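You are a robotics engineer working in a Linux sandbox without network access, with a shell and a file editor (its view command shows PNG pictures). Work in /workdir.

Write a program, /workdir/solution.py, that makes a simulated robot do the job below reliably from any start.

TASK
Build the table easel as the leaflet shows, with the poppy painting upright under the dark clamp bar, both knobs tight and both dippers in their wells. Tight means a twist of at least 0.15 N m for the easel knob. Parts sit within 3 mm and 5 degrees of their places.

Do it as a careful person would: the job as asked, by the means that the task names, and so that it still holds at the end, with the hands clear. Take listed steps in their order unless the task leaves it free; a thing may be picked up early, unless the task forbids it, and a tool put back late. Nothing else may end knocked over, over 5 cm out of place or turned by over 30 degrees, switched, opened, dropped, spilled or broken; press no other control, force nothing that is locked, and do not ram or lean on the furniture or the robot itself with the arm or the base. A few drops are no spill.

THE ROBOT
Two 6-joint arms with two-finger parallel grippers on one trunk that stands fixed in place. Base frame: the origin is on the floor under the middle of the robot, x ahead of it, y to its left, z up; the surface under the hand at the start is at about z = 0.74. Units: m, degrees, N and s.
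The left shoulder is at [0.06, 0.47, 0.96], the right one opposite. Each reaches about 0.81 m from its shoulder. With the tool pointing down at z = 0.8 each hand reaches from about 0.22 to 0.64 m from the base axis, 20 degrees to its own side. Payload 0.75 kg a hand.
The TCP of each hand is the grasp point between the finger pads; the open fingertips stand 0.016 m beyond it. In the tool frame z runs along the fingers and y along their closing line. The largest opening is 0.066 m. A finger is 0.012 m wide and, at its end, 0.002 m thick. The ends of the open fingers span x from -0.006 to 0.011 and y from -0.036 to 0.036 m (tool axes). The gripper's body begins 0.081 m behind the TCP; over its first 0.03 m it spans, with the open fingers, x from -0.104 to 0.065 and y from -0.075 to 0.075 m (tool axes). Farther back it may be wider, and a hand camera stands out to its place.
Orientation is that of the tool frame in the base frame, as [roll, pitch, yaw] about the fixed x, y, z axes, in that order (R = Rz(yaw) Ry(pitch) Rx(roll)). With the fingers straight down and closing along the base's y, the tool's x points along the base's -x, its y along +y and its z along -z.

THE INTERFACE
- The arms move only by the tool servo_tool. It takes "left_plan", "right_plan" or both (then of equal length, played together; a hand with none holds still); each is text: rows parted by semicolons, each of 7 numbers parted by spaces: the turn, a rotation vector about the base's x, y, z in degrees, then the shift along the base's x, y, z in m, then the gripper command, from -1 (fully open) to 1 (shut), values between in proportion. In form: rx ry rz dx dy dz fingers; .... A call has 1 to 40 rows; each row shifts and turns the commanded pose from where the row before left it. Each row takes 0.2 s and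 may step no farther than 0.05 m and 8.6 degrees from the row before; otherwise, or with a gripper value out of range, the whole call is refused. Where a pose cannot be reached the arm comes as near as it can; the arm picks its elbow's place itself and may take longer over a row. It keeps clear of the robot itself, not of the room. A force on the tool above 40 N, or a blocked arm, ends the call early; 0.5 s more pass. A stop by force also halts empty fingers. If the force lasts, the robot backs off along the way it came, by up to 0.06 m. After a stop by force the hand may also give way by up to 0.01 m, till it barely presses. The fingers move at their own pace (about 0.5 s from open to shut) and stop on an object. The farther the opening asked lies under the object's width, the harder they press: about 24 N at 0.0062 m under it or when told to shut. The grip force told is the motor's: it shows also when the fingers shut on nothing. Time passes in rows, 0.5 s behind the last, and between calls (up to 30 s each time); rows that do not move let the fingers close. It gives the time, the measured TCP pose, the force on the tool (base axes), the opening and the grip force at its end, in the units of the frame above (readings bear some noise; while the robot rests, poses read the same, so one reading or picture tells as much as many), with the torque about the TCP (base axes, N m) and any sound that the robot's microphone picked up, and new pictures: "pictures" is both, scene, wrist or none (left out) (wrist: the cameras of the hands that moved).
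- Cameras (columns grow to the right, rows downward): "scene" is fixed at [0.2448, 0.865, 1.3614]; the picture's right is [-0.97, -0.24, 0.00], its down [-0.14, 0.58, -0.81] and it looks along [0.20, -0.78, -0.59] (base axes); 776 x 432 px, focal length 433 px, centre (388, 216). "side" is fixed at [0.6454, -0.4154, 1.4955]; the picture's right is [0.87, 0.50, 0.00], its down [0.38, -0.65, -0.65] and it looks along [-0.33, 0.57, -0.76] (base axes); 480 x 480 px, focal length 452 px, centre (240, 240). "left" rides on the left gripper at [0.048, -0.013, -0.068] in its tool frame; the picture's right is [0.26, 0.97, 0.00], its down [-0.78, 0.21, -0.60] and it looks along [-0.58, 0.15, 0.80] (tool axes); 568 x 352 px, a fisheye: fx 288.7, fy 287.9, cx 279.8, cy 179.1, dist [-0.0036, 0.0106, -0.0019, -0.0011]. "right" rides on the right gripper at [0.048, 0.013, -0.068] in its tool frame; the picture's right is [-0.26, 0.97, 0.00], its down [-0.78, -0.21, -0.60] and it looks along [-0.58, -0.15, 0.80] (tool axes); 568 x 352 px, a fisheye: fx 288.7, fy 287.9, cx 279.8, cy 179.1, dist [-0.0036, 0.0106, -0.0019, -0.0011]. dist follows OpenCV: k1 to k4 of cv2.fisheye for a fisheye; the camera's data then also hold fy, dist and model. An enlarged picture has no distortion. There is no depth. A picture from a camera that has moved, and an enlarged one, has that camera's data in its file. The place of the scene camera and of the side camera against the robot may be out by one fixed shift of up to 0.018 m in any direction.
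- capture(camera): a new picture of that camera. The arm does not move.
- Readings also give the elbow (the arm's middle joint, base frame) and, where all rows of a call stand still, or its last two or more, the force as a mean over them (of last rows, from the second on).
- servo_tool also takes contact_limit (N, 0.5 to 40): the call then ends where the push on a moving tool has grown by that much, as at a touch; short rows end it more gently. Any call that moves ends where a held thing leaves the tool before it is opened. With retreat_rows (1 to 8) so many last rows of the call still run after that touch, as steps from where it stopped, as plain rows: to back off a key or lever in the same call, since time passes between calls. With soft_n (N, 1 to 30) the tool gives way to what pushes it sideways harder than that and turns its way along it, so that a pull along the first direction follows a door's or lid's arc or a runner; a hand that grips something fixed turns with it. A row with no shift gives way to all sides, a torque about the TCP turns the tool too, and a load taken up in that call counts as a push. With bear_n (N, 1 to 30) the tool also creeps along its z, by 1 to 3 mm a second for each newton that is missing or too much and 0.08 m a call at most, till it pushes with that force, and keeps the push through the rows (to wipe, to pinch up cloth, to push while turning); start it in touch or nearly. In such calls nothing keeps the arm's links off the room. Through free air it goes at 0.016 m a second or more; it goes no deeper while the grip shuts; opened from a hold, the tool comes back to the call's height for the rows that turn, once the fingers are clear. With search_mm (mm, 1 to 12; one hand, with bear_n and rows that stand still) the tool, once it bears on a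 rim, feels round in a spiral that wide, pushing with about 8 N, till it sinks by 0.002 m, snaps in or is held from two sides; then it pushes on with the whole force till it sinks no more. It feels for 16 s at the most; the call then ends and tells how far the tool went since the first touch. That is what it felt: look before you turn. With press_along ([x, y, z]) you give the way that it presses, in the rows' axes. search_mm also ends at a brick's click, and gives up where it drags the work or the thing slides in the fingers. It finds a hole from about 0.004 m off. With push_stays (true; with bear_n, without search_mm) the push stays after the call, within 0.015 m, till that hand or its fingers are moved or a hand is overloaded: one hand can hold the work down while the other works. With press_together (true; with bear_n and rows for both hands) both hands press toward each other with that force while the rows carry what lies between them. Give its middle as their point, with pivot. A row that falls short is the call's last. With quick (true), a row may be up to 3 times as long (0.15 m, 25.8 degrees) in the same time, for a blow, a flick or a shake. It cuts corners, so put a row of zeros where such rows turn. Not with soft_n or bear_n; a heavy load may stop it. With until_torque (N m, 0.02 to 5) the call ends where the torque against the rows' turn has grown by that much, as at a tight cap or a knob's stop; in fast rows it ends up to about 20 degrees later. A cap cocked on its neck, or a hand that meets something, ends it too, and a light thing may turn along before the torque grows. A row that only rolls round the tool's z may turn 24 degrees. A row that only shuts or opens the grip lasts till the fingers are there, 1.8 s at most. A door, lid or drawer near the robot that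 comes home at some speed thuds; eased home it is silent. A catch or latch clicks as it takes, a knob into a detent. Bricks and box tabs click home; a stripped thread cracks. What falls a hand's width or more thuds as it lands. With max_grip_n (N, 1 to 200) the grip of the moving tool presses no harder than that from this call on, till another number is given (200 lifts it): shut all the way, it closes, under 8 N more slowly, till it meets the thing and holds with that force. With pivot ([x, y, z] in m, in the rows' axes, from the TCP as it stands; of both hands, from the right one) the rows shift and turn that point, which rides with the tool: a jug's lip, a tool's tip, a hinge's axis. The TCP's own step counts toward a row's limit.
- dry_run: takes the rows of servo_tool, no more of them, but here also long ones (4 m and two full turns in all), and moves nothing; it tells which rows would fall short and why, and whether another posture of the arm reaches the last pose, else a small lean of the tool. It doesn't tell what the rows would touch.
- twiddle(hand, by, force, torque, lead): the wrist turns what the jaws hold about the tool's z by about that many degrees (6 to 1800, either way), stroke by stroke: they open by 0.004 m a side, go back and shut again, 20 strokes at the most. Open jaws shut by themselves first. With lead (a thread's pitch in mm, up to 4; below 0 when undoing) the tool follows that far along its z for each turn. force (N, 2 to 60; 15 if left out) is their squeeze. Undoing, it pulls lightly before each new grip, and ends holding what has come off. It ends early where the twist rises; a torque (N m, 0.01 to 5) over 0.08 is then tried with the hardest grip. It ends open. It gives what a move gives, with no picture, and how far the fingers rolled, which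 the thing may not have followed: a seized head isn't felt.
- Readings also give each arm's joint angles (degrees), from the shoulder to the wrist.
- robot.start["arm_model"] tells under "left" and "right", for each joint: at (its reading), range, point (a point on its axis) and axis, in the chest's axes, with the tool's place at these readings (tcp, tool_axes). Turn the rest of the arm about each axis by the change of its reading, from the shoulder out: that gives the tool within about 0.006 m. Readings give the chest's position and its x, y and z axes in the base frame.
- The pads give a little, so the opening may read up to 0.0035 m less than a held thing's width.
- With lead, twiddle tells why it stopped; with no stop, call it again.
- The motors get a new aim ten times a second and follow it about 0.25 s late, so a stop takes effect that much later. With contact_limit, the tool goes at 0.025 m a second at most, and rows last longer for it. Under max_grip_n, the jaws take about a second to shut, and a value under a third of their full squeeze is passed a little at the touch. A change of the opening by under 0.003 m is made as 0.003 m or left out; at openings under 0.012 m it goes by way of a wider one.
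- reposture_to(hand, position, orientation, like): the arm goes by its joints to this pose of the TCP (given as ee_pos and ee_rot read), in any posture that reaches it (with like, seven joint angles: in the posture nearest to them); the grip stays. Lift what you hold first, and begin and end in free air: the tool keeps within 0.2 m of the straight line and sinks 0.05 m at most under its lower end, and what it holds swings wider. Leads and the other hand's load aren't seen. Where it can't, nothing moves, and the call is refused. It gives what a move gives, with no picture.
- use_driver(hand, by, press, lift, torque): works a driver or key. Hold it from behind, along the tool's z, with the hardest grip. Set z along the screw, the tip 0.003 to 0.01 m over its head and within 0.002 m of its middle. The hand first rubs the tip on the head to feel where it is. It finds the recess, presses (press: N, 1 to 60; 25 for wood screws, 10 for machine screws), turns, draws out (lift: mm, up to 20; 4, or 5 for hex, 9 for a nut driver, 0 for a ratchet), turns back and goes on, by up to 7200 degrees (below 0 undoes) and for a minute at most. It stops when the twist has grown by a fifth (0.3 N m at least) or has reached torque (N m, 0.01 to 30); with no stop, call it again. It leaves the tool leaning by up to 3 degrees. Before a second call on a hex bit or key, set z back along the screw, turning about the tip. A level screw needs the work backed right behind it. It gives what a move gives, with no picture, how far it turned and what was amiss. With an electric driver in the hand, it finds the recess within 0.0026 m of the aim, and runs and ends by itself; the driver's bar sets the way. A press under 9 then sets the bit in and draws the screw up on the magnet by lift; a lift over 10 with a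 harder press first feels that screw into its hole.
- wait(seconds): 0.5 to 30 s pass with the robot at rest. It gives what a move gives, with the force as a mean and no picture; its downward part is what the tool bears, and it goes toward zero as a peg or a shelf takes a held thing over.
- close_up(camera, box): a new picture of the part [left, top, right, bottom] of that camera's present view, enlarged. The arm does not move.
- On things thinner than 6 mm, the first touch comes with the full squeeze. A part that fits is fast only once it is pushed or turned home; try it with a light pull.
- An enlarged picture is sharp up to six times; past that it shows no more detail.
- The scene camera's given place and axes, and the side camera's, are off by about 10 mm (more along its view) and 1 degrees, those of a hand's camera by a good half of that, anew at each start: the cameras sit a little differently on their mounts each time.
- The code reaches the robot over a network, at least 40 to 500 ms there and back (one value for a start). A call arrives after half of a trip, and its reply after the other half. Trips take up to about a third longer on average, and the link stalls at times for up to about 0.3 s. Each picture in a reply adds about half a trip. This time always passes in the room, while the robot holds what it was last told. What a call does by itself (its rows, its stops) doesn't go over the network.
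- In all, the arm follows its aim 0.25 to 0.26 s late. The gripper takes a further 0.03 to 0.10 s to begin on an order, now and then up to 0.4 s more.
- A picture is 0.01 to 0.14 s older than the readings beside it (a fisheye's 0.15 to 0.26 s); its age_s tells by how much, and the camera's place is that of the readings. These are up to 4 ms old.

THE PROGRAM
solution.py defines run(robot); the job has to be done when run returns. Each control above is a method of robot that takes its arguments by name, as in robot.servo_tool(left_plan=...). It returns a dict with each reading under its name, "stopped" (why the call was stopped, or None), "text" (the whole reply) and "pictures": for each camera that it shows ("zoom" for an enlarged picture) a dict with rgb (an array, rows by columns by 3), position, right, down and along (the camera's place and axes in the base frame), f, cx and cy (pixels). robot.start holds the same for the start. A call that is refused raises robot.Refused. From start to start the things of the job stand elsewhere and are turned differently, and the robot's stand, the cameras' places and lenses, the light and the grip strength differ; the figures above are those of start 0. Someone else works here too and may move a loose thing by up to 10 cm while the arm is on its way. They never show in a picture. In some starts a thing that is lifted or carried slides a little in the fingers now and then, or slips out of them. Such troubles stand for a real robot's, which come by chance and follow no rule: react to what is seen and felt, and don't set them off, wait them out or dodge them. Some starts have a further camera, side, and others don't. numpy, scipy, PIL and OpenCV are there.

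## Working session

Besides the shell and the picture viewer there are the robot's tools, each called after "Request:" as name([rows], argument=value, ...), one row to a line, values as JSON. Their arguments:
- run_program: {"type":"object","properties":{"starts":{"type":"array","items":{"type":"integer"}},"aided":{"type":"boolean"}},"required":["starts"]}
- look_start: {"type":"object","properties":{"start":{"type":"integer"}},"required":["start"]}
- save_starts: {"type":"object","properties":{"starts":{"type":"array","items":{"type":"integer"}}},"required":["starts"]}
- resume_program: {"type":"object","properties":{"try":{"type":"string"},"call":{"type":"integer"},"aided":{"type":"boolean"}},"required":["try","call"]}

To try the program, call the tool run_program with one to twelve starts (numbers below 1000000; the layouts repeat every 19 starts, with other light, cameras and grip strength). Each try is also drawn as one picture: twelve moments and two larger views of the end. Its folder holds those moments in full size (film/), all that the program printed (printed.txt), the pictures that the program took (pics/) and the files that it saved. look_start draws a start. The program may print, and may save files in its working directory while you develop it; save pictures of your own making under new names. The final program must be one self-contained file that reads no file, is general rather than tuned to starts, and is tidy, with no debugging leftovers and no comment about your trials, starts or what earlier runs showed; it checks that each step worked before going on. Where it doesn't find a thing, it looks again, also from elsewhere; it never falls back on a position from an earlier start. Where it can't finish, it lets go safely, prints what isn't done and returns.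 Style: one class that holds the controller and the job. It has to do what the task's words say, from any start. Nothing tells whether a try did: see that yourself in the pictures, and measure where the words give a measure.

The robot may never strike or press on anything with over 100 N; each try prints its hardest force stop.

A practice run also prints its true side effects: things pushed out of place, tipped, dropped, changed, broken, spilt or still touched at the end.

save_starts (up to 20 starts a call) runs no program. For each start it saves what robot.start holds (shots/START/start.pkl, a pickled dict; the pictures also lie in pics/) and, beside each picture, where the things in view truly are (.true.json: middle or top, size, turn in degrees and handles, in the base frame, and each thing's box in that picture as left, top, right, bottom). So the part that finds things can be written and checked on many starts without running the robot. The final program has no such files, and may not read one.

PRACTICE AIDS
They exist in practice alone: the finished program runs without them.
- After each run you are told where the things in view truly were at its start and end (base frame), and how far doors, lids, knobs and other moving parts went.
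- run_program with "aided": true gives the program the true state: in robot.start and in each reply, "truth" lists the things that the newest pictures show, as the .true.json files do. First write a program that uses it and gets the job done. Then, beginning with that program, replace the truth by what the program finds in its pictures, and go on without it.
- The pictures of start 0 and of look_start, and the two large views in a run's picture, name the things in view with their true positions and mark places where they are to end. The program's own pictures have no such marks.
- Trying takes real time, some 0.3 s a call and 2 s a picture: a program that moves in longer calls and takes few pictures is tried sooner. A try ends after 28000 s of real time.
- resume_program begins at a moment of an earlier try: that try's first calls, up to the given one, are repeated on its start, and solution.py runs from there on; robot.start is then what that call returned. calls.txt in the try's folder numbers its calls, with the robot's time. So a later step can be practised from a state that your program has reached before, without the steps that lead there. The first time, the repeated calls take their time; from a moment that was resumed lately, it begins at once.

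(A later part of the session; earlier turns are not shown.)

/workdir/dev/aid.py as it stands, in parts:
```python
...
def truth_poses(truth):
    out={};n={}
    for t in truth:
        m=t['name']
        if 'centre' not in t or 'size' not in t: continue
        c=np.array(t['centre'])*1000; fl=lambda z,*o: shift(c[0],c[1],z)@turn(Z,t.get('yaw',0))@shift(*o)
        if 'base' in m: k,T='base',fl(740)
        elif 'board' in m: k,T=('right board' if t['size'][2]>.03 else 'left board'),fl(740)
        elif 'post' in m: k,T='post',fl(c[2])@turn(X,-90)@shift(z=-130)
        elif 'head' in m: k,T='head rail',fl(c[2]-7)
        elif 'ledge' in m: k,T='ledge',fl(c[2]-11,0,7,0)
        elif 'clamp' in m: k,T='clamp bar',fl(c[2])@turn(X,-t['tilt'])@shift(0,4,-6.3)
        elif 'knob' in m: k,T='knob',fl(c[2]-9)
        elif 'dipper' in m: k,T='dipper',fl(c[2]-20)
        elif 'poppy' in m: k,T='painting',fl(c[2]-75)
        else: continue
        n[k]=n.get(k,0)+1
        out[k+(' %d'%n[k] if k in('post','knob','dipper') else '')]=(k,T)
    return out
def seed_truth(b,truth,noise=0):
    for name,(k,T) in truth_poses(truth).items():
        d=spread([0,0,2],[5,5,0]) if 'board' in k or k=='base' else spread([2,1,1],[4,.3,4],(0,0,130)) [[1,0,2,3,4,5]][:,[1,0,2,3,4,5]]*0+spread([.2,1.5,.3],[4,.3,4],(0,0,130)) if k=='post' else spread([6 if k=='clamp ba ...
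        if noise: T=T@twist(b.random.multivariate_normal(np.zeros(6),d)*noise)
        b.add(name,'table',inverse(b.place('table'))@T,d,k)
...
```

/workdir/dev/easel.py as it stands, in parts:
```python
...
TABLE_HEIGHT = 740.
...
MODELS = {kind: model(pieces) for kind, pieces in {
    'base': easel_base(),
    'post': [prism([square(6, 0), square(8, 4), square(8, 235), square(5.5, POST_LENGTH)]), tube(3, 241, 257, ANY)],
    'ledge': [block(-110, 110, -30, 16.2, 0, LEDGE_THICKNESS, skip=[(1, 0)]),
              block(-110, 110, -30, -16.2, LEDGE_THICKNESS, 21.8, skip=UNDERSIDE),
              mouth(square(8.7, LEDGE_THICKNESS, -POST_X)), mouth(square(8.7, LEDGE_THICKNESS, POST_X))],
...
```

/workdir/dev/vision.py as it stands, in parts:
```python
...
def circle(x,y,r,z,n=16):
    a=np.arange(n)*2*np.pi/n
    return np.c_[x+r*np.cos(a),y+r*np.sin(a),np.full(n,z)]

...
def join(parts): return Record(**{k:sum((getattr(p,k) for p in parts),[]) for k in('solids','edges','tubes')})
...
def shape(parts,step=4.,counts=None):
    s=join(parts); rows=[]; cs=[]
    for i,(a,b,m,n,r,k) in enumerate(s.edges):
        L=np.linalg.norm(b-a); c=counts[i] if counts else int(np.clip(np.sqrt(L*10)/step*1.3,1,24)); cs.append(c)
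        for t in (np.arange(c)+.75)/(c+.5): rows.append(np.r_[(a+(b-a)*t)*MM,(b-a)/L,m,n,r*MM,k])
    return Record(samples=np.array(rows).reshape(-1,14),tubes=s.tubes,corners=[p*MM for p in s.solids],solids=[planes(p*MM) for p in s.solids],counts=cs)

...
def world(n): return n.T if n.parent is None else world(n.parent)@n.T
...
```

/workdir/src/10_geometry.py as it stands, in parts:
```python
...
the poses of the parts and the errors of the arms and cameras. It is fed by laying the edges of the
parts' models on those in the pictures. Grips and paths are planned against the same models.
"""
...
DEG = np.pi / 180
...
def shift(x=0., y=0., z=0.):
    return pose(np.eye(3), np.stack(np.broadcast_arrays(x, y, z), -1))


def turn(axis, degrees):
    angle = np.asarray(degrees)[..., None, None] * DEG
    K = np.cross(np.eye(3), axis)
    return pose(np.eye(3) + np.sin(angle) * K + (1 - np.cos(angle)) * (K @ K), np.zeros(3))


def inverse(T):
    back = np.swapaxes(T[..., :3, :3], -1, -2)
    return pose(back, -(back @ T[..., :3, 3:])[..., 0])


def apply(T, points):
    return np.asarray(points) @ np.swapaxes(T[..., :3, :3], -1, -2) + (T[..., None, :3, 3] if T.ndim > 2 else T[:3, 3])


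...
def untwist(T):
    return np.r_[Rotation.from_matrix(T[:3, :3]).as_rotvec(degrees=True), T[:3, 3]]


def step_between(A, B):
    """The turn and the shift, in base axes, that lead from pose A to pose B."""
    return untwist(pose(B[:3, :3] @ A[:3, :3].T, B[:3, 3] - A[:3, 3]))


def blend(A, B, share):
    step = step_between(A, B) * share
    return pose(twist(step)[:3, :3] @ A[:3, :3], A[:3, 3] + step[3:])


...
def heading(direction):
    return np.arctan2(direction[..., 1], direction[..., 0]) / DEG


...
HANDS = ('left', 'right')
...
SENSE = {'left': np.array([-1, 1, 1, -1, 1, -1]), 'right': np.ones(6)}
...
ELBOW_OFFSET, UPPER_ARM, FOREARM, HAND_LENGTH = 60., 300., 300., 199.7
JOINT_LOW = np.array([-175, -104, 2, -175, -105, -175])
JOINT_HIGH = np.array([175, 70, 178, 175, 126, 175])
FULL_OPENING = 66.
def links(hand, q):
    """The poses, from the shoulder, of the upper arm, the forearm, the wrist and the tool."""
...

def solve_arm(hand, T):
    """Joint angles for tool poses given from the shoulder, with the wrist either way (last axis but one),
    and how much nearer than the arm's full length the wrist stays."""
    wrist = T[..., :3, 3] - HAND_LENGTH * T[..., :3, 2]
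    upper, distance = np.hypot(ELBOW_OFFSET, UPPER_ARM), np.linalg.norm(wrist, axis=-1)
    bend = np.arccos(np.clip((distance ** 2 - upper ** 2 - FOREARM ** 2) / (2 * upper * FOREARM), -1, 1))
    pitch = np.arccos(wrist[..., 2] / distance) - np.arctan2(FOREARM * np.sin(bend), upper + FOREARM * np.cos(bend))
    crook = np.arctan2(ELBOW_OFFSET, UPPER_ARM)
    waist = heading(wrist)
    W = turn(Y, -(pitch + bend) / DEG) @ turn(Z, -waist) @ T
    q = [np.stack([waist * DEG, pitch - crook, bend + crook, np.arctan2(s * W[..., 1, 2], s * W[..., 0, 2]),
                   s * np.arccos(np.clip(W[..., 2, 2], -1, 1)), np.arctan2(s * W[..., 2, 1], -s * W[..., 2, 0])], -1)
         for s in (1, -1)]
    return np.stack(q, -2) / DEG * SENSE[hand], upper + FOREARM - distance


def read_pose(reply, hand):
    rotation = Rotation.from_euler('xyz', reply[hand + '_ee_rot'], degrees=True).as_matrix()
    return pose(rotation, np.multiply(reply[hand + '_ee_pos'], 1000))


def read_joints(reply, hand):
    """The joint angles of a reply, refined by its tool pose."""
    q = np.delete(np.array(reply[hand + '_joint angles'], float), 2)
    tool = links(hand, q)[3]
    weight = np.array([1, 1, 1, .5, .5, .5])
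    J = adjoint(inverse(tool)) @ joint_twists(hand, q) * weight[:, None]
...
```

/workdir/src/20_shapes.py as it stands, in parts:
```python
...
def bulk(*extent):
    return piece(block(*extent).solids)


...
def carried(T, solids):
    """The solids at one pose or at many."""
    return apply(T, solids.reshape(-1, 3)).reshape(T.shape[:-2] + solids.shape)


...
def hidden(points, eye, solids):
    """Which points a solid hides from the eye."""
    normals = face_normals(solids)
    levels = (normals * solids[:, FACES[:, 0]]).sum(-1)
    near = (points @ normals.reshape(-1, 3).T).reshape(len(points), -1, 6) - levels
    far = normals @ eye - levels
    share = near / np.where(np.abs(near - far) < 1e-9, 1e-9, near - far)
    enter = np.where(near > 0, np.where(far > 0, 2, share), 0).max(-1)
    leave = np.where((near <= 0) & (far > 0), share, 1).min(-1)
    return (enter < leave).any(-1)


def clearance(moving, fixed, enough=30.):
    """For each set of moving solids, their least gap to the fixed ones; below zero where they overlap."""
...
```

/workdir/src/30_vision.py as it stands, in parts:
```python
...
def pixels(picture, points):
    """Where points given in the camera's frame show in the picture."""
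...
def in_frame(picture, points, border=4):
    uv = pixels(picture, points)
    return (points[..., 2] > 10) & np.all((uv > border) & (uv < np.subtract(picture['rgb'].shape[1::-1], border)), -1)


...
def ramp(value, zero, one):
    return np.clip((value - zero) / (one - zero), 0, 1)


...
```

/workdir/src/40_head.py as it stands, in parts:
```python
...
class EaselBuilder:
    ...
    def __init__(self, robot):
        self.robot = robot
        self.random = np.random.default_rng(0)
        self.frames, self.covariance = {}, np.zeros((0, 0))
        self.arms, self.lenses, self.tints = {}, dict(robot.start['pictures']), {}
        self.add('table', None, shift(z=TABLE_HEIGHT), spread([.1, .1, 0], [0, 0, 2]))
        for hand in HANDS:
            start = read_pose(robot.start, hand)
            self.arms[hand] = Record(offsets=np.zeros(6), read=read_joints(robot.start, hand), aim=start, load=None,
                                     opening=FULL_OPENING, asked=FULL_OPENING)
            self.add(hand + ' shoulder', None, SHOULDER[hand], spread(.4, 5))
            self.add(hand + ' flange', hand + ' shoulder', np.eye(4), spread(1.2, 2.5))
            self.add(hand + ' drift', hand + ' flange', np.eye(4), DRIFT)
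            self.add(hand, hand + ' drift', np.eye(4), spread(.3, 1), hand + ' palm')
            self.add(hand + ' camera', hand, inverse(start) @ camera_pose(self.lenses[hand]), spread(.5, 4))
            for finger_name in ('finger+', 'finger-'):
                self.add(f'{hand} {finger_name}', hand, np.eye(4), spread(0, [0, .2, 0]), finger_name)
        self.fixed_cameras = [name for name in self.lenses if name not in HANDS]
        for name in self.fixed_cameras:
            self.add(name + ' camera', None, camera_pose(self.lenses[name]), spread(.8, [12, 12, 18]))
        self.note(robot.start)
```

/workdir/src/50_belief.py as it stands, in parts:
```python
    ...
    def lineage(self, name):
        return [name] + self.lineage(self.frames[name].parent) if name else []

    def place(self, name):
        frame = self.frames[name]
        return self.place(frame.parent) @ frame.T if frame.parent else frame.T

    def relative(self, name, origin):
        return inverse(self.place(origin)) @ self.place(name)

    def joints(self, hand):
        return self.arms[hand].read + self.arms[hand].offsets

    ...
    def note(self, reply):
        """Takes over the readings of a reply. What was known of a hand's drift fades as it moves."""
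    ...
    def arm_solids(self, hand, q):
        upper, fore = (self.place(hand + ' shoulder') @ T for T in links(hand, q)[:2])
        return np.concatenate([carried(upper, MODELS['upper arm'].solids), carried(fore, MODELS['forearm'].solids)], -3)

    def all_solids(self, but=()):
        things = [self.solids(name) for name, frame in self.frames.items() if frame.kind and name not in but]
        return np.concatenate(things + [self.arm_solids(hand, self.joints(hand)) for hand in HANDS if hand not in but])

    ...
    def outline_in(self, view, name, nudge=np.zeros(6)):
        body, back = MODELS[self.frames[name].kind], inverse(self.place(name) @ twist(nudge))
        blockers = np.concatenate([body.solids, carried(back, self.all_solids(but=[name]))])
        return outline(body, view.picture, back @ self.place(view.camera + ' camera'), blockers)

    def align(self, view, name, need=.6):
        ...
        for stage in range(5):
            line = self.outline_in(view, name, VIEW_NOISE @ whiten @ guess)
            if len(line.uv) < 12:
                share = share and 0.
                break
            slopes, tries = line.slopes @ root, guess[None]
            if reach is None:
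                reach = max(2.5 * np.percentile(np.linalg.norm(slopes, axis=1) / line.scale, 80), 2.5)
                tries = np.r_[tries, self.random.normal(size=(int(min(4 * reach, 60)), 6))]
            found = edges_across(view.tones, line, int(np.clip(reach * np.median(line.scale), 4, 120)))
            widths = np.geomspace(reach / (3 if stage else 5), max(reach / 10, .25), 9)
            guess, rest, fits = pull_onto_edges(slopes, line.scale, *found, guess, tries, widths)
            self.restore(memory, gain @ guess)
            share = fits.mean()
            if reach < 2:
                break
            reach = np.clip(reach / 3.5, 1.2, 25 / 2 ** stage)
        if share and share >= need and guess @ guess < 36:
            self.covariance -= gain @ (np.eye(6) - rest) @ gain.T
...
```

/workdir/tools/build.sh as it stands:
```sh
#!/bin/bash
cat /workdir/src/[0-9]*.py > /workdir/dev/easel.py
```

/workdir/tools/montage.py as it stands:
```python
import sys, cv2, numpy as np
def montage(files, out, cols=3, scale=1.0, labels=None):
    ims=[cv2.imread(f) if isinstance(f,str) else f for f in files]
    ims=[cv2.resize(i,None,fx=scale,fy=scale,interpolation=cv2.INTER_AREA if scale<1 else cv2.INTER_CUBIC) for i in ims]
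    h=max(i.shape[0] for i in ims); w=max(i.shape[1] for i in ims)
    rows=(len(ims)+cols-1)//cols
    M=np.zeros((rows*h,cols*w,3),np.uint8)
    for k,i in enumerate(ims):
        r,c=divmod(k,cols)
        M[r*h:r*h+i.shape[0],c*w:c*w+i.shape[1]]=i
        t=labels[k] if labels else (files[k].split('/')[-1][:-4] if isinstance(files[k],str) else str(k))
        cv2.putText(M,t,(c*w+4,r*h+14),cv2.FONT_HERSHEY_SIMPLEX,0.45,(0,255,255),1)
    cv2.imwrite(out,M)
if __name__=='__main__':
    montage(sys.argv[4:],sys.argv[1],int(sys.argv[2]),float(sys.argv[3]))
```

View /workdir/view/a.png

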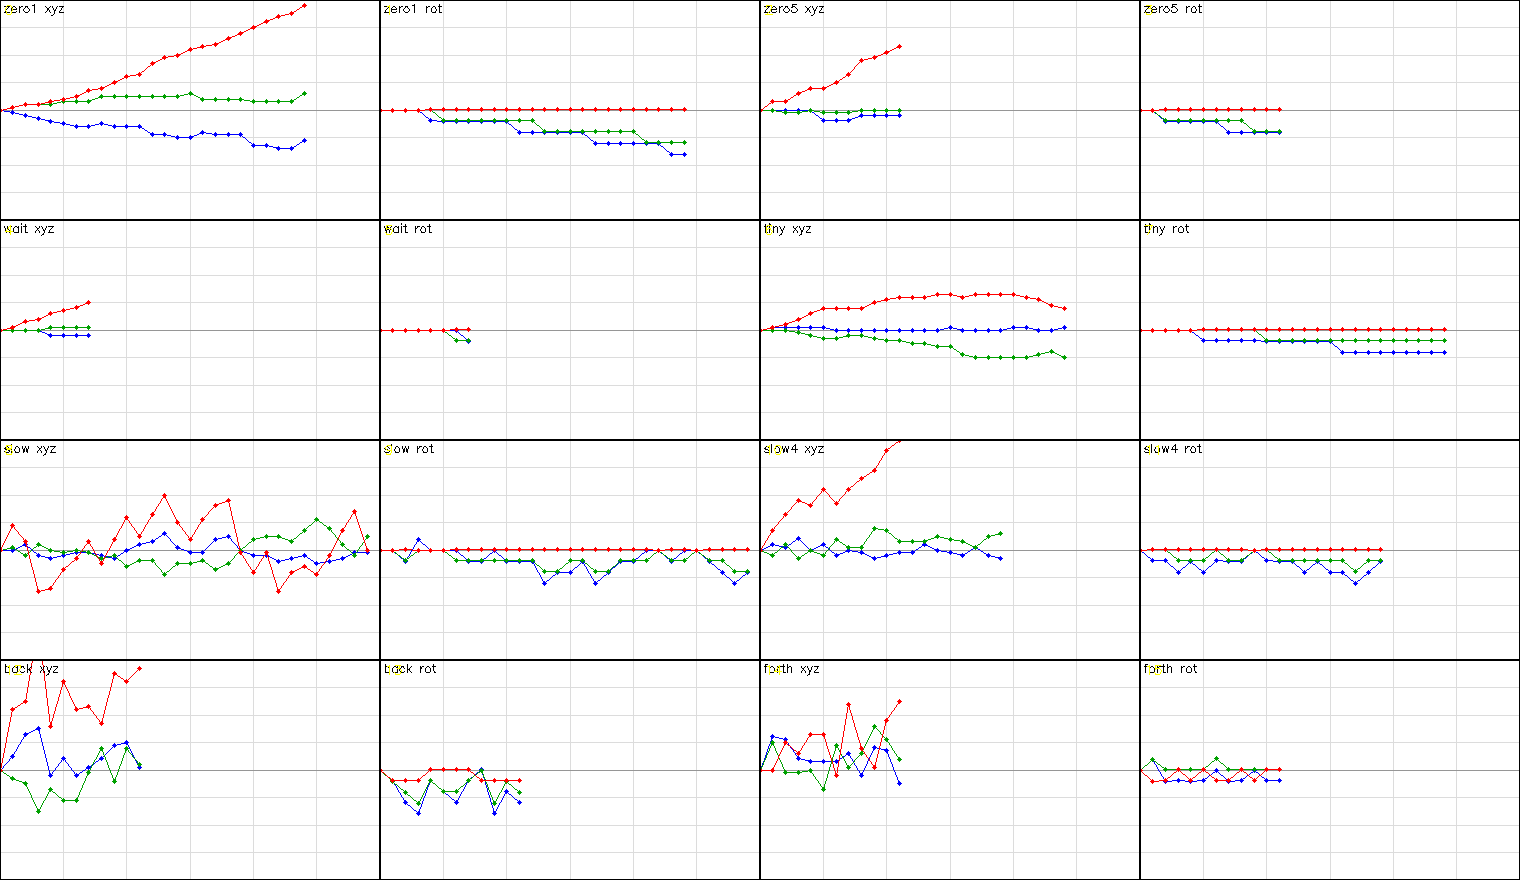

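```bash
cd /workdir/src; python3 - <<'E'
import re
s=open('10_geometry.py').read()
old=s[s.index('def solve_arm'):s.index('def read_pose')]
new='''def solve_arm(hand, T):
    """The joint angles for tool poses given from the shoulder, and how far the arm stays from being stretched."""
    wrist = T[..., :3, 3] - HAND_LENGTH * T[..., :3, 2]
    upper, distance = np.hypot(ELBOW_OFFSET, UPPER_ARM), np.linalg.norm(wrist, axis=-1)
    bend = np.arccos(np.clip((distance ** 2 - upper ** 2 - FOREARM ** 2) / (2 * upper * FOREARM), -1, 1))
    pitch = np.arccos(wrist[..., 2] / distance) - np.arctan2(FOREARM * np.sin(bend), upper + FOREARM * np.cos(bend))
    crook = np.arctan2(ELBOW_OFFSET, UPPER_ARM)
    W = turn(Y, -(pitch + bend) / DEG) @ turn(Z, -heading(wrist)) @ T
    q = np.stack([heading(wrist) * DEG, pitch - crook, bend + crook, np.arctan2(W[..., 1, 2], W[..., 0, 2]),
                  np.arccos(np.clip(W[..., 2, 2], -1, 1)), np.arctan2(W[..., 2, 1], -W[..., 2, 0])], -1)
    return q / DEG * SENSE[hand], upper + FOREARM - distance


def joint_room(q):
    """Degrees left before a joint meets its limit, the wrist straightens or the gripper meets the forearm."""
    folded = JOINT_HIGH[4] + 30 * np.minimum(np.cos(q[..., 5] * DEG), 0) - q[..., 4]
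    return np.minimum(np.minimum(q - JOINT_LOW, JOINT_HIGH - q).min(-1), folded)


def dead_band(hand, q):
    """How far the aim of each joint must lie from it before friction lets it move back, and forth."""
    reach = np.hypot(*links(hand, q)[2][:2, 3])
    return -np.array([.15, .7 + .0026 * reach, .7, .12, .35, .1]), np.array([.15, 0, .1, .12, .1, .1])


'''
s=s.replace(old,new).replace('JOINT_LOW = np.array([-175, -104, 2, -175, -105, -175])\nJOINT_HIGH = np.array([175, 70, 178, 175, 126, 175])','JOINT_LOW = np.array([-90, -70, 20, -171, 12, -171])\nJOINT_HIGH = np.array([90, 66, 150, 171, 122, 171])\nPARKED = np.array([5., -25, 95, 0, 90, 0])')
open('10_geometry.py','w').write(s)
s=open('40_head.py').read()
s=s.replace('''            self.arms[hand] = Record(offsets=np.zeros(6), read=read_joints(robot.start, hand), aim=start, load=None,
                                     opening=FULL_OPENING, asked=FULL_OPENING)
''','''            read = read_joints(robot.start, hand)
            self.arms[hand] = Record(offsets=np.zeros(6), read=read, aim=read + dead_band(hand, read)[0], load=None,
                                     opening=FULL_OPENING, asked=FULL_OPENING)
''').replace("        self.arms, self.lenses, self.tints = {}, dict(robot.start['pictures']), {}\n","        self.arms, self.lenses, self.tints = {}, dict(robot.start['pictures']), {}\n        self.keep_out = np.concatenate([bulk(-300, 170, -900, 900, 0, 880).solids, bulk(170, 1100, -1200, 900, 0, TABLE_HEIGHT).solids])\n")
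open('40_head.py','w').write(s)
E
cat > 55_looking.py <<'E'
    def edge_points(self, name, near=None, radius=np.inf):
        """Points just off the thing's edges, in the world."""
        samples = MODELS[self.frames[name].kind].samples
        points = apply(self.place(name), samples[:, :3] + .5 * (samples[:, 6:9] + samples[:, 9:12]))
        return points if near is None else points[np.linalg.norm(points - near, axis=1) < radius]

    def shown(self, camera, points, eye=None, solids=None):
        eye = self.place(camera + ' camera') if eye is None else eye
        solids = self.all_solids() if solids is None else solids
        return in_frame(self.lenses[camera], apply(inverse(eye), points)) & ~hidden(points, eye[:3, 3], solids)

    def snap(self, camera, points=None, border=15):
        """A picture, enlarged round the points if they fill only a part of it. None if they are not in view."""
        lens, box = self.lenses[camera], None
        if points is not None:
            seen = apply(inverse(self.place(camera + ' camera')), points[self.shown(camera, points)])
            if len(seen) < 8:
                return None
            uv, size = pixels(lens, seen), np.array(lens['rgb'].shape[1::-1])
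            half = np.maximum(np.ptp(uv, axis=0) / 2 + border * lens['f'] / np.linalg.norm(seen, axis=1).mean(), 30)
            middle = (uv.min(0) + uv.max(0)) / 2
            if (half / size).max() < .3:
                box = [int(side) for side in (*np.maximum(middle - half, 0), *np.minimum(middle + half, size))]
        reply = self.robot.close_up(camera=camera, box=box) if box else self.robot.capture(camera=camera)
        return self.view(camera, self.note(reply)['pictures']['zoom' if box else camera])

    def observe(self, camera, names, points=None):
        """Takes a picture and aligns the things in it. Gives the share of each one's edges that fit."""
        view = self.snap(camera, np.concatenate([self.edge_points(n) for n in names]) if points is None else points)
        return {name: view and self.align(view, name) for name in names}

    def find_lookout(self, hand, groups, across=None, avoid=None, distance=(200, 330), eagerness=1.):
        """A posture from which the hand's camera sees each group of points, at right angles to across if given."""
        points, count = np.concatenate(groups), 3000
        aims = turn(Z, self.random.uniform(0, 360, count)) @ turn(Y, self.random.uniform(100, 175, count))
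        eyes = (shift(*(points.min(0) + points.max(0)) / 2) @ aims @ shift(z=-self.random.uniform(*distance, count))
                @ turn(Z, self.random.uniform(0, 360, count)) @ turn(X, self.random.uniform(-18, 5, count)))
        q, margin = self.postures(hand, eyes @ self.relative(hand, hand + ' camera'))
        cost = eagerness * np.abs(q - self.joints(hand)) @ [2, 2, 2, 1, 1, .5] / 600 + self.random.uniform(0, .1, count)
        if across is not None:
            cost += (eyes[:, :3, 2] @ across) ** 2
        best = [i for i in np.argsort(cost) if margin[i] > 10][:120]
        best = np.array(best, int)[self.room(hand, q[best], avoid=avoid) > 22][:40]
        others, own = self.all_solids(but=self.own_frames(hand)), self.hand_solids(hand)
        for i in best:
            solids = np.concatenate([others, carried(eyes[i] @ self.relative(hand, hand + ' camera'), own)])
            cost[i] -= sum(np.sqrt(self.shown(hand, group[::1 + len(group) // 40], eyes[i], solids).mean())
                           for group in groups) * 3 / len(groups)
        return q[best[np.argsort(cost[best])]]

    def go_look(self, hand, groups, **wishes):
        return any(self.travel(hand, q) for q in self.find_lookout(hand, groups, **wishes)[:3])

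E
cat > 60_motion.py <<'E'
    # ------------------------------------------------------------ planning moves

    def postures(self, hand, tools):
        """The joint angles for tool poses in the world, and the margin (about millimetres) left to the arm's limits."""
        flanges = inverse(self.place(hand + ' shoulder')) @ tools @ self.relative(hand + ' flange', hand)
        q, slack = solve_arm(hand, flanges)
        return q, np.minimum(slack - 8, 3 * joint_room(q - self.arms[hand].offsets))

    def tool_at(self, hand, q):
        return self.place(hand + ' shoulder') @ links(hand, q)[3] @ self.relative(hand, hand + ' flange')

    def own_frames(self, hand):
        return [name for name in self.frames if hand in self.lineage(name)]

    def hand_solids(self, hand, opening=None):
        """The gripper in the tool's frame: with the given opening and empty, or as it is and with its load."""
        arm = self.arms[hand]
        half = (arm.opening if opening is None else opening) / 2
        parts = [(np.eye(4), hand + ' palm'), (shift(y=half), 'finger+'), (shift(y=-half), 'finger-')]
        if arm.load and opening is None:
            parts.append((self.frames[arm.load].T, self.frames[arm.load].kind))
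        return np.concatenate([carried(T, MODELS[kind].solids) for T, kind in parts])

    def obstacles(self, but):
        return np.concatenate([self.all_solids(but), self.keep_out])

    def room(self, hand, q, avoid=None):
        """The clearance of the arm and its load in each posture."""
        moving = np.concatenate([carried(self.tool_at(hand, q), self.hand_solids(hand)), self.arm_solids(hand, q)[:, 1:]], 1)
        fixed = self.obstacles(self.own_frames(hand))
        return clearance(moving, fixed if avoid is None else np.concatenate([fixed, avoid]))

    def between(self, hand, start, goal, spacing):
        """Postures from one to the other, so close that no point of the hand moves much more than the spacing."""
        corners = apply(self.tool_at(hand, np.linspace(start, goal, 8)), 130 * np.r_[np.eye(3), -np.eye(3)])
        length = np.linalg.norm(np.diff(corners, axis=0), axis=2).sum(0).max()
        return np.linspace(start, goal, int(max(length / spacing, np.abs(goal - start).max() * 2 / spacing)) + 2)

    def route(self, hand, goal, margin=20.):
        """Waypoints to the goal that keep clear of everything and hold a load as level as at the ends."""
        ends = np.array([self.joints(hand), goal])
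        end_room, end_places = self.room(hand, ends), self.tool_at(hand, ends)[:, :3, 3]
        load = self.arms[hand].load
        up = self.frames[load].T[:3, 2] if load else np.zeros(3)
        lowest = np.cos(np.arccos(np.clip(self.tool_at(hand, ends)[:, 2, :3] @ up, -1, 1)).max() + 25 * DEG)

        def allowed(q):
            tools = self.tool_at(hand, q)
            away = np.linalg.norm(tools[:, None, :3, 3] - end_places, axis=2)
            need = np.minimum(margin, (end_room - 2 + .12 * away).min(1))
            return (self.room(hand, q) >= need) & (tools[:, 2, :3] @ up >= lowest)

        def passable(start, end):
            q = self.between(hand, start, end, 14)
            return allowed(q[::4]).all() and allowed(q).all()

        if passable(*ends):
            return list(ends)
        share = np.clip(self.random.uniform(-.3, 1.3, (400, 1)), 0, 1)
        stray = self.random.normal([0, -.6, -.2, 0, 0, 0], 1, (400, 6)) * self.random.uniform(.3, 1.5, (400, 1))
        vias = ends[0] + share * (ends[1] - ends[0]) + stray * [14, 18, 14, 25, 18, 25]
        vias = vias[(joint_room(vias - self.arms[hand].offsets) > 0) & (vias[:, 2] > 36)]
        vias = vias[allowed(vias)]
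        detour = np.linalg.norm((vias[:, None] - ends) * [2, 2, 2, 1, 1, .7], axis=2).sum(1)
        trees = [[ends[0]]], [[ends[1]]]
        for via in vias[np.argsort(detour)][:90]:
            reached = [next((path + [via] for path in tree[:1] + sorted(tree[1:], key=lambda p: np.abs(p[-1] - via).sum())[:2]
                             if passable(path[-1], via)), None) for tree in trees]
            if all(reached):
                return reached[0] + reached[1][-2::-1]
            for tree, path in zip(trees, reached):
                tree += [path] if path else []
        return None

    # ------------------------------------------------------------ moving

    def send(self, hand, aims, touching=False, **options):
        """Plays joint aims as rows. In free air, whatever lag friction does not explain is taken as the aim's own
        error and so made good by the next move. Tells whether all rows ran."""
        arm, complete = self.arms[hand], True
        for start in range(0, len(aims), 40):
            tools = links(hand, np.array([arm.aim, *aims[start:start + 40]]))[3]
            rows = [np.r_[step_between(a, b) / [1, 1, 1, 1000, 1000, 1000], 1 - 2 * arm.asked / FULL_OPENING]
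                    for a, b in zip(tools, tools[1:])]
            plan = '; '.join(' '.join(f'{value:.6f}' for value in row) for row in rows)
            reply = self.note(self.robot.servo_tool(**{hand + '_plan': plan}, **options))
            arm.aim = aims[start:start + 40][-1]
            complete = not reply['stopped'] and 'as far as the arm can' not in reply['text']
            if not complete:
                arm.aim = arm.read + np.mean(dead_band(hand, arm.read), 0)
                break
        if not touching:
            arm.aim = arm.read + np.clip(arm.aim - arm.read, *dead_band(hand, arm.read))
        return complete

    def follow(self, hand, path, touching=False, **options):
        """Goes through the postures, one a row, with the aim of each joint ahead by its friction."""
        arm, aims = self.arms[hand], []
        path = np.asarray(path) - arm.offsets
        lead = np.clip(arm.aim - arm.read, *dead_band(hand, arm.read))
        ahead = path[np.minimum(np.arange(len(path) - 1) + 3, len(path) - 1)]
        for here, there, change in zip(path, path[1:], ahead - path[:-1]):
            low, high = dead_band(hand, here)
            before, lead = lead, np.where(change > .05, high, np.where(change < -.05, low, lead))
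            if not aims and np.abs(lead - before).max() > .4:
                aims.append(here + lead)
            aims.append(there + lead)
        while True:
            chain = np.array([arm.aim, *aims])
            tools = links(hand, chain)[3]
            steps = np.array([step_between(a, b) for a, b in zip(tools, tools[1:])])
            long = np.flatnonzero((np.linalg.norm(steps[:, :3], axis=1) > 8.4) | (np.linalg.norm(steps[:, 3:], axis=1) > 48))
            if not len(long):
                return self.send(hand, aims, touching, **options)
            aims = list(np.insert(aims, long, (chain[long] + chain[long + 1]) / 2, 0))

    def travel(self, hand, goal):
        """Goes to a posture by a clear route, easing in and out of each leg."""
        for _ in range(3):
            waypoints = self.route(hand, goal) or self.route(hand, goal, 10.)
            if waypoints is None:
                return False
            path = [waypoints[0]]
            for start, end in zip(waypoints, waypoints[1:]):
                fine, k = self.between(hand, start, end, 2), 0
                while k < len(fine) - 1:
                    k = min(k + int(min(14 if self.arms[hand].load else 18, 3 + min(k, len(fine) - k) / 2)), len(fine) - 1)
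                    path.append(fine[k])
            if self.follow(hand, path + [goal]):
                return True
        return False

    def glide(self, hand, goal, pace=8., touching=False, **options):
        """Moves the tool along a straight line, by so many millimetres a row."""
        start = self.place(hand)
        step = step_between(start, goal)
        rows = int(max(np.linalg.norm(step[3:]), 3 * np.linalg.norm(step[:3])) / pace) + 1
        path, margin = self.postures(hand, np.array([blend(start, goal, share) for share in np.linspace(0, 1, rows + 1)]))
        if margin[1:].min() < min(margin[0], -5) - 1 or np.abs(np.diff(path, axis=0)).max() > 45:
            return False
        return self.follow(hand, path, touching, **options)

    def settle(self, hand, name, goal, tolerance, tries=6):
        """Brings the tool, or a thing that it holds, to within a tolerance for each turn and shift of the goal."""
        for _ in range(tries):
            if np.all(np.abs(untwist(inverse(goal) @ self.place(name))) <= tolerance):
                return True
            self.glide(hand, goal @ self.relative(hand, name), 5)
        return np.all(np.abs(untwist(inverse(goal) @ self.place(name))) <= 2 * np.asarray(tolerance))

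    def set_fingers(self, hand, opening, force=200):
        arm = self.arms[hand]
        arm.asked = min(opening, FULL_OPENING)
        self.send(hand, [arm.aim] * 2, touching=True, max_grip_n=force)

    def park(self, hand):
        return np.abs(self.joints(hand) - PARKED).max() < 5 or self.travel(hand, PARKED)

E
cat >> /workdir/dev/aid.py <<'E'
class Counter:
    def __init__(s,robot,n=0): s.r=robot; s.n=n; s.start=robot.start; s.Refused=robot.Refused
    def __getattr__(s,k):
        f=getattr(s.r,k)
        def g(**kw):
            r=f(**kw); s.n+=1
            if r.get('stopped') or 'as far as' in r['text']: print('  !! call',s.n,k,r.get('stopped'),[l for l in r['text'].split('\n') if ':' not in l[:22] or 'as far as' in l])
            return r
        return g
class Debug(EaselBuilder):
    keep=True
    def __init__(s,robot,ckpt=None):
        if ckpt:
            s.__dict__.update(load(ckpt)); s.robot=Counter(robot,s.calls); s.note(robot.start)
        else: super().__init__(Counter(robot))
        s.cur=None
    def checkpoint(s,tag):
        s.flush(); s.calls=s.robot.n; d={k:v for k,v in s.__dict__.items() if k not in('robot','reply','cur')}
        pickle.dump(d,open(f'ck_{tag}.pk','wb')); print(f'== {tag} call {s.calls} t={s.reply["time_s"]:.0f} cpu={time.process_time():.0f}')
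    def flush(s):
        if s.cur and s.keep:
            v,im,tags=s.cur
            for i,t in enumerate(tags): cv2.putText(im,t,(3,26+12*i),0,.4,(0,0,255))
            cv2.imwrite('v%04d_%s.jpg'%(v.n,v.camera),im)
        s.cur=None
    def view(s,camera,picture):
        s.flush(); v=super().view(camera,picture); v.n=s.robot.n; s.cur=(v,cv2.cvtColor(picture['rgb'],cv2.COLOR_RGB2BGR),[]); return v
    def align(s,v,name,*a,**k):
        r=super().align(v,name,*a,**k)
        if s.cur and s.cur[0] is v and r is not None and s.keep:
            s.cur[2].append('%s %.2f'%(name,r)); l=s.outline_in(v,name)
            for u in l.uv: cv2.circle(s.cur[1],tuple(int(x) for x in (u-.5)*16),16,(0,220,0) if r>=.6 else (0,0,255),-1,cv2.LINE_AA,4)
        return r
    def truth(s,*words):
        r=s.note(s.robot.capture(camera='scene'))
        for t in r.get('truth',[]):
            if any(w in t['name'] for w in words): print('   truth',{k:v for k,v in t.items() if k!='size'})
def sd(C): return np.sqrt(np.diag(C))
E
cd /workdir; tools/build.sh; cat > solution.py <<'E'
import sys; sys.path.insert(0,'/workdir/dev')
from aid import *
def run(robot):
    b=Debug(robot); seed_truth(b,robot.start['truth'])
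    things=[n for n in b.frames if b.frames[n].parent=='table']
    for h in HANDS:
        for w in (66,40,20):
            b.set_fingers(h,w); print(b.observe(h,[h+' finger+',h+' finger-']))
        b.set_fingers(h,66)
    print(b.park('right'))
    for h in HANDS:
        for k in range(7):
            names=['base',h+' board']
            ok=b.go_look(h,[b.edge_points(n) for n in names[:1+(k<4)]],distance=(300,400) if k<3 else (220,330),eagerness=1 if k<2 else -.3)
            v=b.snap(h); names=sorted(things,key=lambda n:-len(b.outline_in(v,n).uv))
            print(h,ok,b.joints(h).round(),[x and round(float(x),1) for x in [b.align(v,n) for n in names]])
        b.park(h)
    for c in b.fixed_cameras:
        for n in ('base','left board','right board'): print(c,b.observe(c,[n]))
    b.checkpoint('surveyed')
    print(b.reply['text'])
E
echo
```

```text
(no output)
```

Request:
run_program(starts=[11], aided=true)

```text
start 11: the program crashed; ended at 1 s after 2 calls; force stops 0; side effects: none; picture: runs/010_start11/film.png
truly, at the start (base frame, m): easel base middle [0.45, 0.095, 0.773], turned -92.0 degrees; easel post middle [0.389, 0.451, 0.773], turned -85.0 degrees; water dipper middle [0.289, -0.127, 0.769], turned -85.0 degrees; easel post middle [0.394, 0.401, 0.773], turned -85.0 degrees; water dipper middle [0.297, -0.217, 0.769], turned -85.0 degrees; easel ledge middle [0.366, -0.165, 0.776], turned -85.0 degrees; poppy painting middle [0.542, -0.15, 0.824], turned -85.0 degrees; easel clamp bar middle [0.444, -0.159, 0.771], turned -85.0 degrees; easel head rail middle [0.399, 0.342, 0.772], turned 5.0 degrees; easel knob middle [0.41, 0.272, 0.758], turned 39.0 degrees; easel knob middle [0.519, 0.3, 0.758], turned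 -159.0 degrees; easel parts board middle [0.408, -0.162, 0.759], turned -85.0 degrees; easel parts board middle [0.397, 0.361, 0.752], turned -85.0 degrees
truly, at the end (base frame, m): easel base middle [0.45, 0.095, 0.773], turned -92.0 degrees; easel post middle [0.389, 0.451, 0.773], turned -85.0 degrees; water dipper middle [0.289, -0.127, 0.769], turned -85.0 degrees; easel post middle [0.394, 0.401, 0.773], turned -85.0 degrees; water dipper middle [0.297, -0.217, 0.769], turned -85.0 degrees; easel ledge middle [0.366, -0.165, 0.776], turned -85.0 degrees; poppy painting middle [0.542, -0.15, 0.824], turned -85.0 degrees; easel clamp bar middle [0.444, -0.159, 0.771], turned -85.0 degrees; easel head rail middle [0.399, 0.342, 0.772], turned 5.0 degrees; easel knob middle [0.41, 0.272, 0.758], turned 39.0 degrees; easel knob middle [0.519, 0.3, 0.758], turned -159.0 degrees; easel parts board middle [0.408, -0.162, 0.759], turned -85.0 degrees; easel parts board middle [0.397, 0.361, 0.752], turned -85.0 degrees
Traceback (most recent call last):
  File "solution.py", line 8, in run
    b.set_fingers(h,w); print(b.observe(h,[h+' finger+',h+' finger-']))
                              ~~~~~~~~~^^^^^^^^^^^^^^^^^^^^^^^^^^^^^^^
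  File "/workdir/dev/easel.py", line 647, in observe
    view = self.snap(camera, np.concatenate([self.edge_points(n) for n in names]) if points is None else points)
  File "/workdir/dev/easel.py", line 643, in snap
    return self.view(camera, self.note(reply)['pictures']['zoom' if box else camera])
                             ~~~~~~~~~^^^^^^^
  File "/workdir/dev/easel.py", line 554, in note
    before, arm.read = arm.read, read_joints(reply, hand)
                                 ~~~~~~~~~~~^^^^^^^^^^^^^
  File "/workdir/dev/easel.py", line 155, in read_joints
    q = np.delete(np.array(reply[hand + '_joint angles'], float), 2)
                           ~~~~~^^^^^^^^^^^^^^^^^^^^^^^^
KeyError: 'left_joint angles'
```

```bash
cd /workdir; python3 - <<'E'
s=open('src/55_looking.py').read()
s=s.replace("""        reply = self.robot.close_up(camera=camera, box=box) if box else self.robot.capture(camera=camera)
        return self.view(camera, self.note(reply)['pictures']['zoom' if box else camera])""","""        self.note(self.robot.wait(seconds=.5))
        reply = self.robot.close_up(camera=camera, box=box) if box else self.robot.capture(camera=camera)
        return self.view(camera, reply['pictures']['zoom' if box else camera])""")
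open('src/55_looking.py','w').write(s)
s=open('dev/aid.py').read()
s=s.replace("r=s.note(s.robot.capture(camera='scene'))","r=s.robot.capture(camera='scene')")
open('dev/aid.py','w').write(s)
E
tools/build.sh
```

```text
(no output)
```

Request:
run_program(starts=[11], aided=true)

```text
start 11: the program ran to its end; ended at 181 s after 83 calls; force stops 0; side effects: none; picture: runs/011_start11/film.png
truly, at the start (base frame, m): easel base middle [0.45, 0.095, 0.773], turned -92.0 degrees; easel post middle [0.389, 0.451, 0.773], turned -85.0 degrees; water dipper middle [0.289, -0.127, 0.769], turned -85.0 degrees; easel post middle [0.394, 0.401, 0.773], turned -85.0 degrees; water dipper middle [0.297, -0.217, 0.769], turned -85.0 degrees; easel ledge middle [0.366, -0.165, 0.776], turned -85.0 degrees; poppy painting middle [0.542, -0.15, 0.824], turned -85.0 degrees; easel clamp bar middle [0.444, -0.159, 0.771], turned -85.0 degrees; easel head rail middle [0.399, 0.342, 0.772], turned 5.0 degrees; easel knob middle [0.41, 0.272, 0.758], turned 39.0 degrees; easel knob middle [0.519, 0.3, 0.758], turned -159.0 degrees; easel parts board middle [0.408, -0.162, 0.759], turned -85.0 degrees; easel parts board middle [0.397, 0.361, 0.752], turned -85.0 degrees
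truly, at the end (base frame, m): easel base middle [0.45, 0.095, 0.773], turned -92.0 degrees; easel post middle [0.389, 0.451, 0.773], turned -85.0 degrees; water dipper middle [0.289, -0.127, 0.769], turned -85.0 degrees; easel post middle [0.394, 0.401, 0.773], turned -85.0 degrees; water dipper middle [0.297, -0.217, 0.769], turned -85.0 degrees; easel ledge middle [0.366, -0.165, 0.776], turned -85.0 degrees; poppy painting middle [0.542, -0.15, 0.824], turned -85.0 degrees; easel clamp bar middle [0.444, -0.159, 0.771], turned -85.0 degrees; easel head rail middle [0.399, 0.342, 0.772], turned 5.0 degrees; easel knob middle [0.41, 0.272, 0.758], turned 39.0 degrees; easel knob middle [0.519, 0.3, 0.758], turned -159.0 degrees; easel parts board middle [0.397, 0.361, 0.752], turned -85.0 degrees
 0.5, 0.5, 0.1, 0.2, 0.5, 0.3, None, None, None]
left True [-35. -19. 147.  65.  72.  78.] [0.3, 0.3, 0.2, 0.1, 0.4, 0.4, np.float64(0.0), 0.7, np.float64(0.0), np.float64(0.0), 0.2, 0.1, 0.6]
left True [  60.   17.  102.  -50.   64. -122.] [0.6, 0.3, 0.5, 0.4, 0.2, 0.1, 0.2, 0.0, None, None, None, None, None]
left True [28. 47. 56. 42. 98. 33.] [0.2, 0.2, 0.4, 0.3, 0.2, 0.2, None, None, None, None, None, None, None]
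left True [ 72.  15. 104. -71.  62. -84.] [0.6, 0.6, 0.9, 0.2, 0.6, None, 0.3, None, 0.5, None, None, None, None]
left True [ 30.  40.  41.  33. 105.  58.] [0.3, 0.2, 0.3, 0.5, 0.5, 0.4, 0.2, 0.4, 0.1, 0.0, None, None, None]
right True [ -4.  23. 108.  59.  92. -31.] [0.9, 0.9, 0.6, 0.7, 0.8, 0.9, 1.0, 0.7, 0.8, 0.9, 0.8, 0.9, 0.9]
right True [-2. 31. 95. 69. 92. 29.] [1.0, 0.9, 0.8, 0.9, 0.6, 0.6, 1.0, 0.5, 0.8, 0.9, 0.9, 1.0, 1.0]
right True [  81.   23.   72.  -46.   83. -118.] [1.0, 0.8, 0.8, 0.8, 0.9, 0.7, 0.9, 0.9, 1.0, 0.6, 0.9, 1.0, 0.1]
right True [ 19.   5. 128.  89.  37. 101.] [1.0, 0.9, 0.5, 0.8, 0.9, 0.7, 0.4, 0.9, 1.0, 1.0, 0.9, 0.9, 0.7]
right True [ 76.  53.  40. -56.  80. -98.] [1.0, 0.7, 1.0, 0.9, 0.3, 0.9, 0.7, 0.4, 1.0, None, None, None, None]
right True [ 43.  25. 105. 115.  18.  78.] [1.0, 0.4, 1.0, 0.5, 0.8, 0.9, 0.9, 1.0, 1.0, None, None, None, None]
right True [  76.   25.   87.  -60.   47. -115.] [1.0, 0.8, 0.5, 1.0, 1.0, 0.6, 1.0, 0.9, 0.8, 0.9, 0.8, 0.9, None]
scene {'base': np.float64(0.9037267080745341)}
scene {'left board': np.float64(0.8872180451127819)}
scene {'right board': np.float64(0.375)}
side {'base': np.float64(0.9896373056994818)}
side {'left board': np.float64(0.72)}
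side {'right board': np.float64(0.6290322580645161)}
== surveyed call 83 t=180 cpu=5
time_s: 180.3
left_ee_pos: [0.3239, 0.4321, 1.1648]
left_ee_rot: [-175.5, 17.7, 175.7]
left_force: [0.2, 0.1, -0.6]
left_mean force: [0.33, -0.04, 0.14]
left_ft_torque: [0.0, 0.03, 0.0]
left_gripper_width: 0.0655
left_grasp_force: 0.1
left_joint angles: [5.0, -26.0, 0.0, 96.7, 4.3, 91.5, 0.7]
left_elbow: [-0.0169, 0.4769, 1.2561]
right_ee_pos: [0.3291, -0.4407, 1.1805]
right_ee_rot: [178.2, 18.5, -173.8]
right_force: [2.7, 0.4, 1.8]
right_mean force: [3.57, 0.78, 2.01]
right_ft_torque: [-0.07, -0.1, -0.01]
right_gripper_width: 0.0655
right_grasp_force: 0.1
right_joint angles: [4.5, -24.6, 0.0, 92.6, 2.3, 93.5, -1.4]
right_elbow: [-0.0111, -0.4759, 1.258]
chest position: [0.0001, 0.0002, 0.96]
chest axes: [[1.0, 0.0, 0.0], [0.0, 1.0, 0.0], [0.0, 0.0, 1.0]]
```

```bash
cd /workdir/runs/011_start11; head -10 printed.txt | cut -c1-200; python3 ../../tools/montage.py ../../view/a.png 3 0.9 $(ls v*left.jpg | head -9)
```

```text
{'left finger+': 0.0, 'left finger-': np.float64(0.92)}
{'left finger+': 0.0, 'left finger-': 0.0}
{'left finger+': 0.0, 'left finger-': 0.0}
{'right finger+': np.float64(0.96), 'right finger-': np.float64(0.92)}
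{'right finger+': np.float64(1.0), 'right finger-': np.float64(0.88)}
{'right finger+': np.float64(1.0), 'right finger-': np.float64(0.88)}
True
left True [42.  4. 83.  3. 95. 57.] [0.0, 0.0, 0.7, 0.5, 0.5, 0.5, 0.6, 0.0, 0.2, 0.5, None, None, None]
left True [37.  5. 84. 11. 92. 67.] [0.3, 0.2, 0.5, 0.5, 0.5, 0.5, 0.1, 0.2, 0.5, 0.3, None, None, None]
left True [-35. -19. 147.  65.  72.  78.] [0.3, 0.3, 0.2, 0.1, 0.4, 0.4, np.float64(0.0), 0.7, np.float64(0.0), np.float64(0.0), 0.2, 0.1, 0.6]
```

View /workdir/view/a.png

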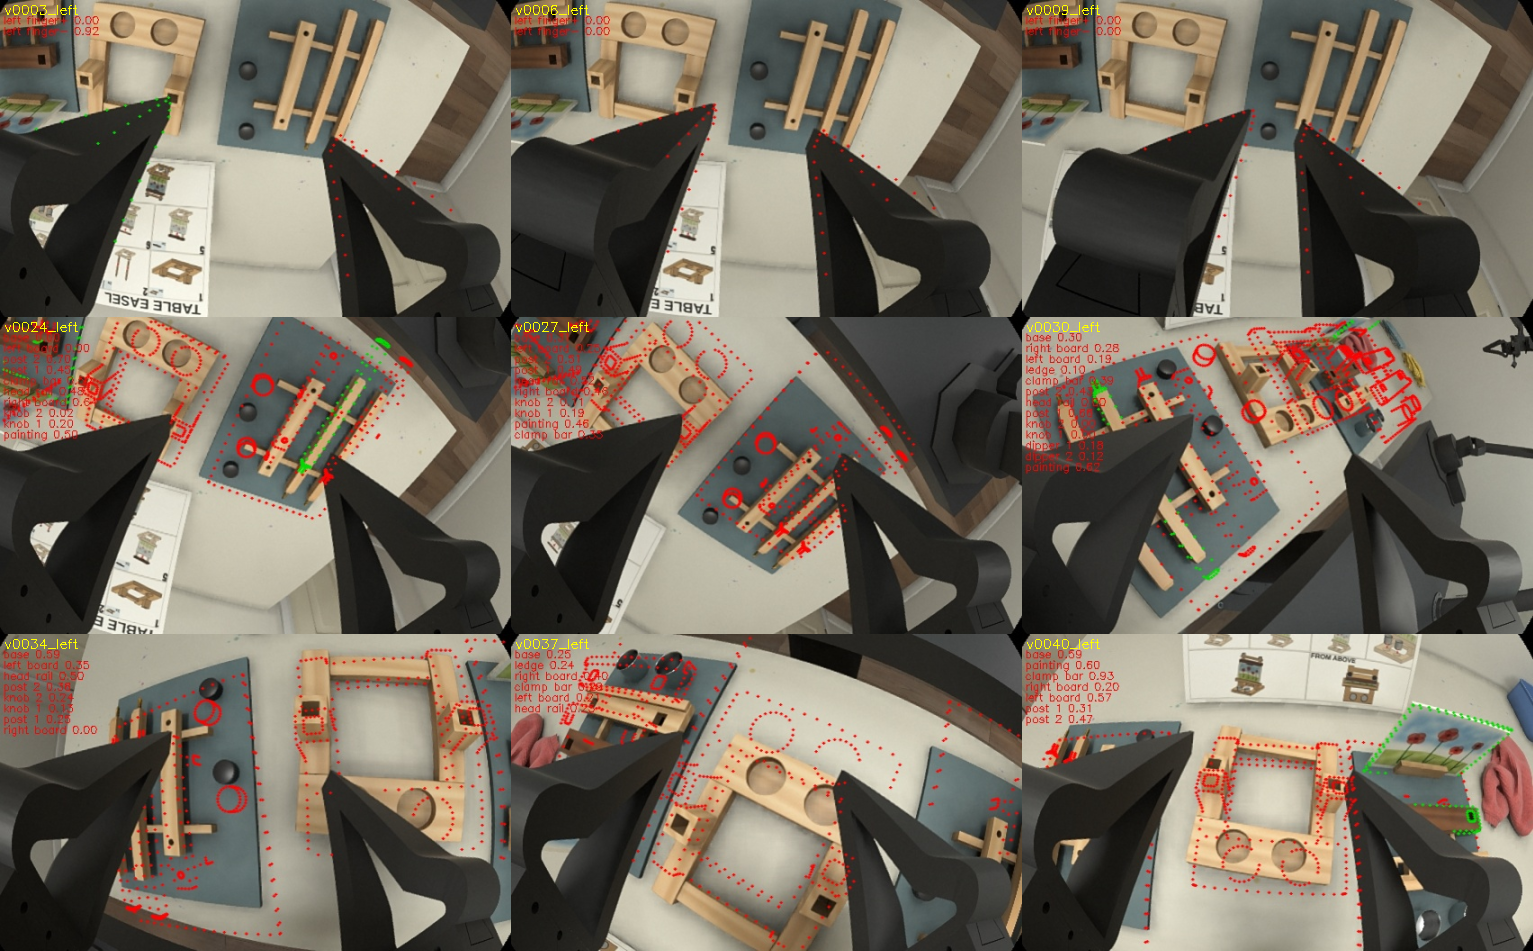

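```bash
cd /workdir; python3 - <<'E'
s=open('src/20_shapes.py').read()
s=s.replace("""    return (enter < leave).any(-1)""","""    return ((enter < leave) & (far.max(-1) > 12)).any(-1)""").replace('"""Which points a solid hides from the eye."""','"""Which points a solid hides from the eye. One that the eye lies in or on hides nothing."""')
open('src/20_shapes.py','w').write(s)
s=open('src/50_belief.py').read()
s=s.replace("""                tries = np.r_[tries, self.random.normal(size=(int(min(4 * reach, 60)), 6))]
""","""                tries = np.r_[tries, self.random.normal(size=(int(min(4 * reach, 60)), 6))]
                need += .15 * ramp(reach, 6, 20)
""")
open('src/50_belief.py','w').write(s)
E
tools/build.sh; cat > solution.py <<'E'
import sys; sys.path.insert(0,'/workdir/dev')
from aid import *
def run(robot):
    b=Debug(robot); seed_truth(b,robot.start['truth'])
    things=[n for n in b.frames if b.frames[n].parent=='table']
    f=lambda d:[x and round(float(x),1) for x in d]
    for h in HANDS:
        for w in (66,40,20):
            b.set_fingers(h,w); print(f(b.observe(h,[h+' finger+',h+' finger-']).values()),end=' ')
        b.set_fingers(h,66)
    print(b.park('right'))
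    for h in HANDS:
        for k in range(7):
            names=['base',h+' board']
            ok=b.go_look(h,[b.edge_points(n) for n in names[:1+(k<4)]],distance=(300,400) if k<3 else (220,330),eagerness=1 if k<2 else -.3)
            v=b.snap(h); names=sorted(things,key=lambda n:-len(b.outline_in(v,n).uv))
            print(h,ok,b.joints(h).round(),f([b.align(v,n) for n in names]))
        b.park(h)
    for c in b.fixed_cameras:
        print(c,f([b.observe(c,[n])[n] for n in ('base','left board','right board')]))
    b.checkpoint('surveyed')
E
echo
```

```text
(no output)
```

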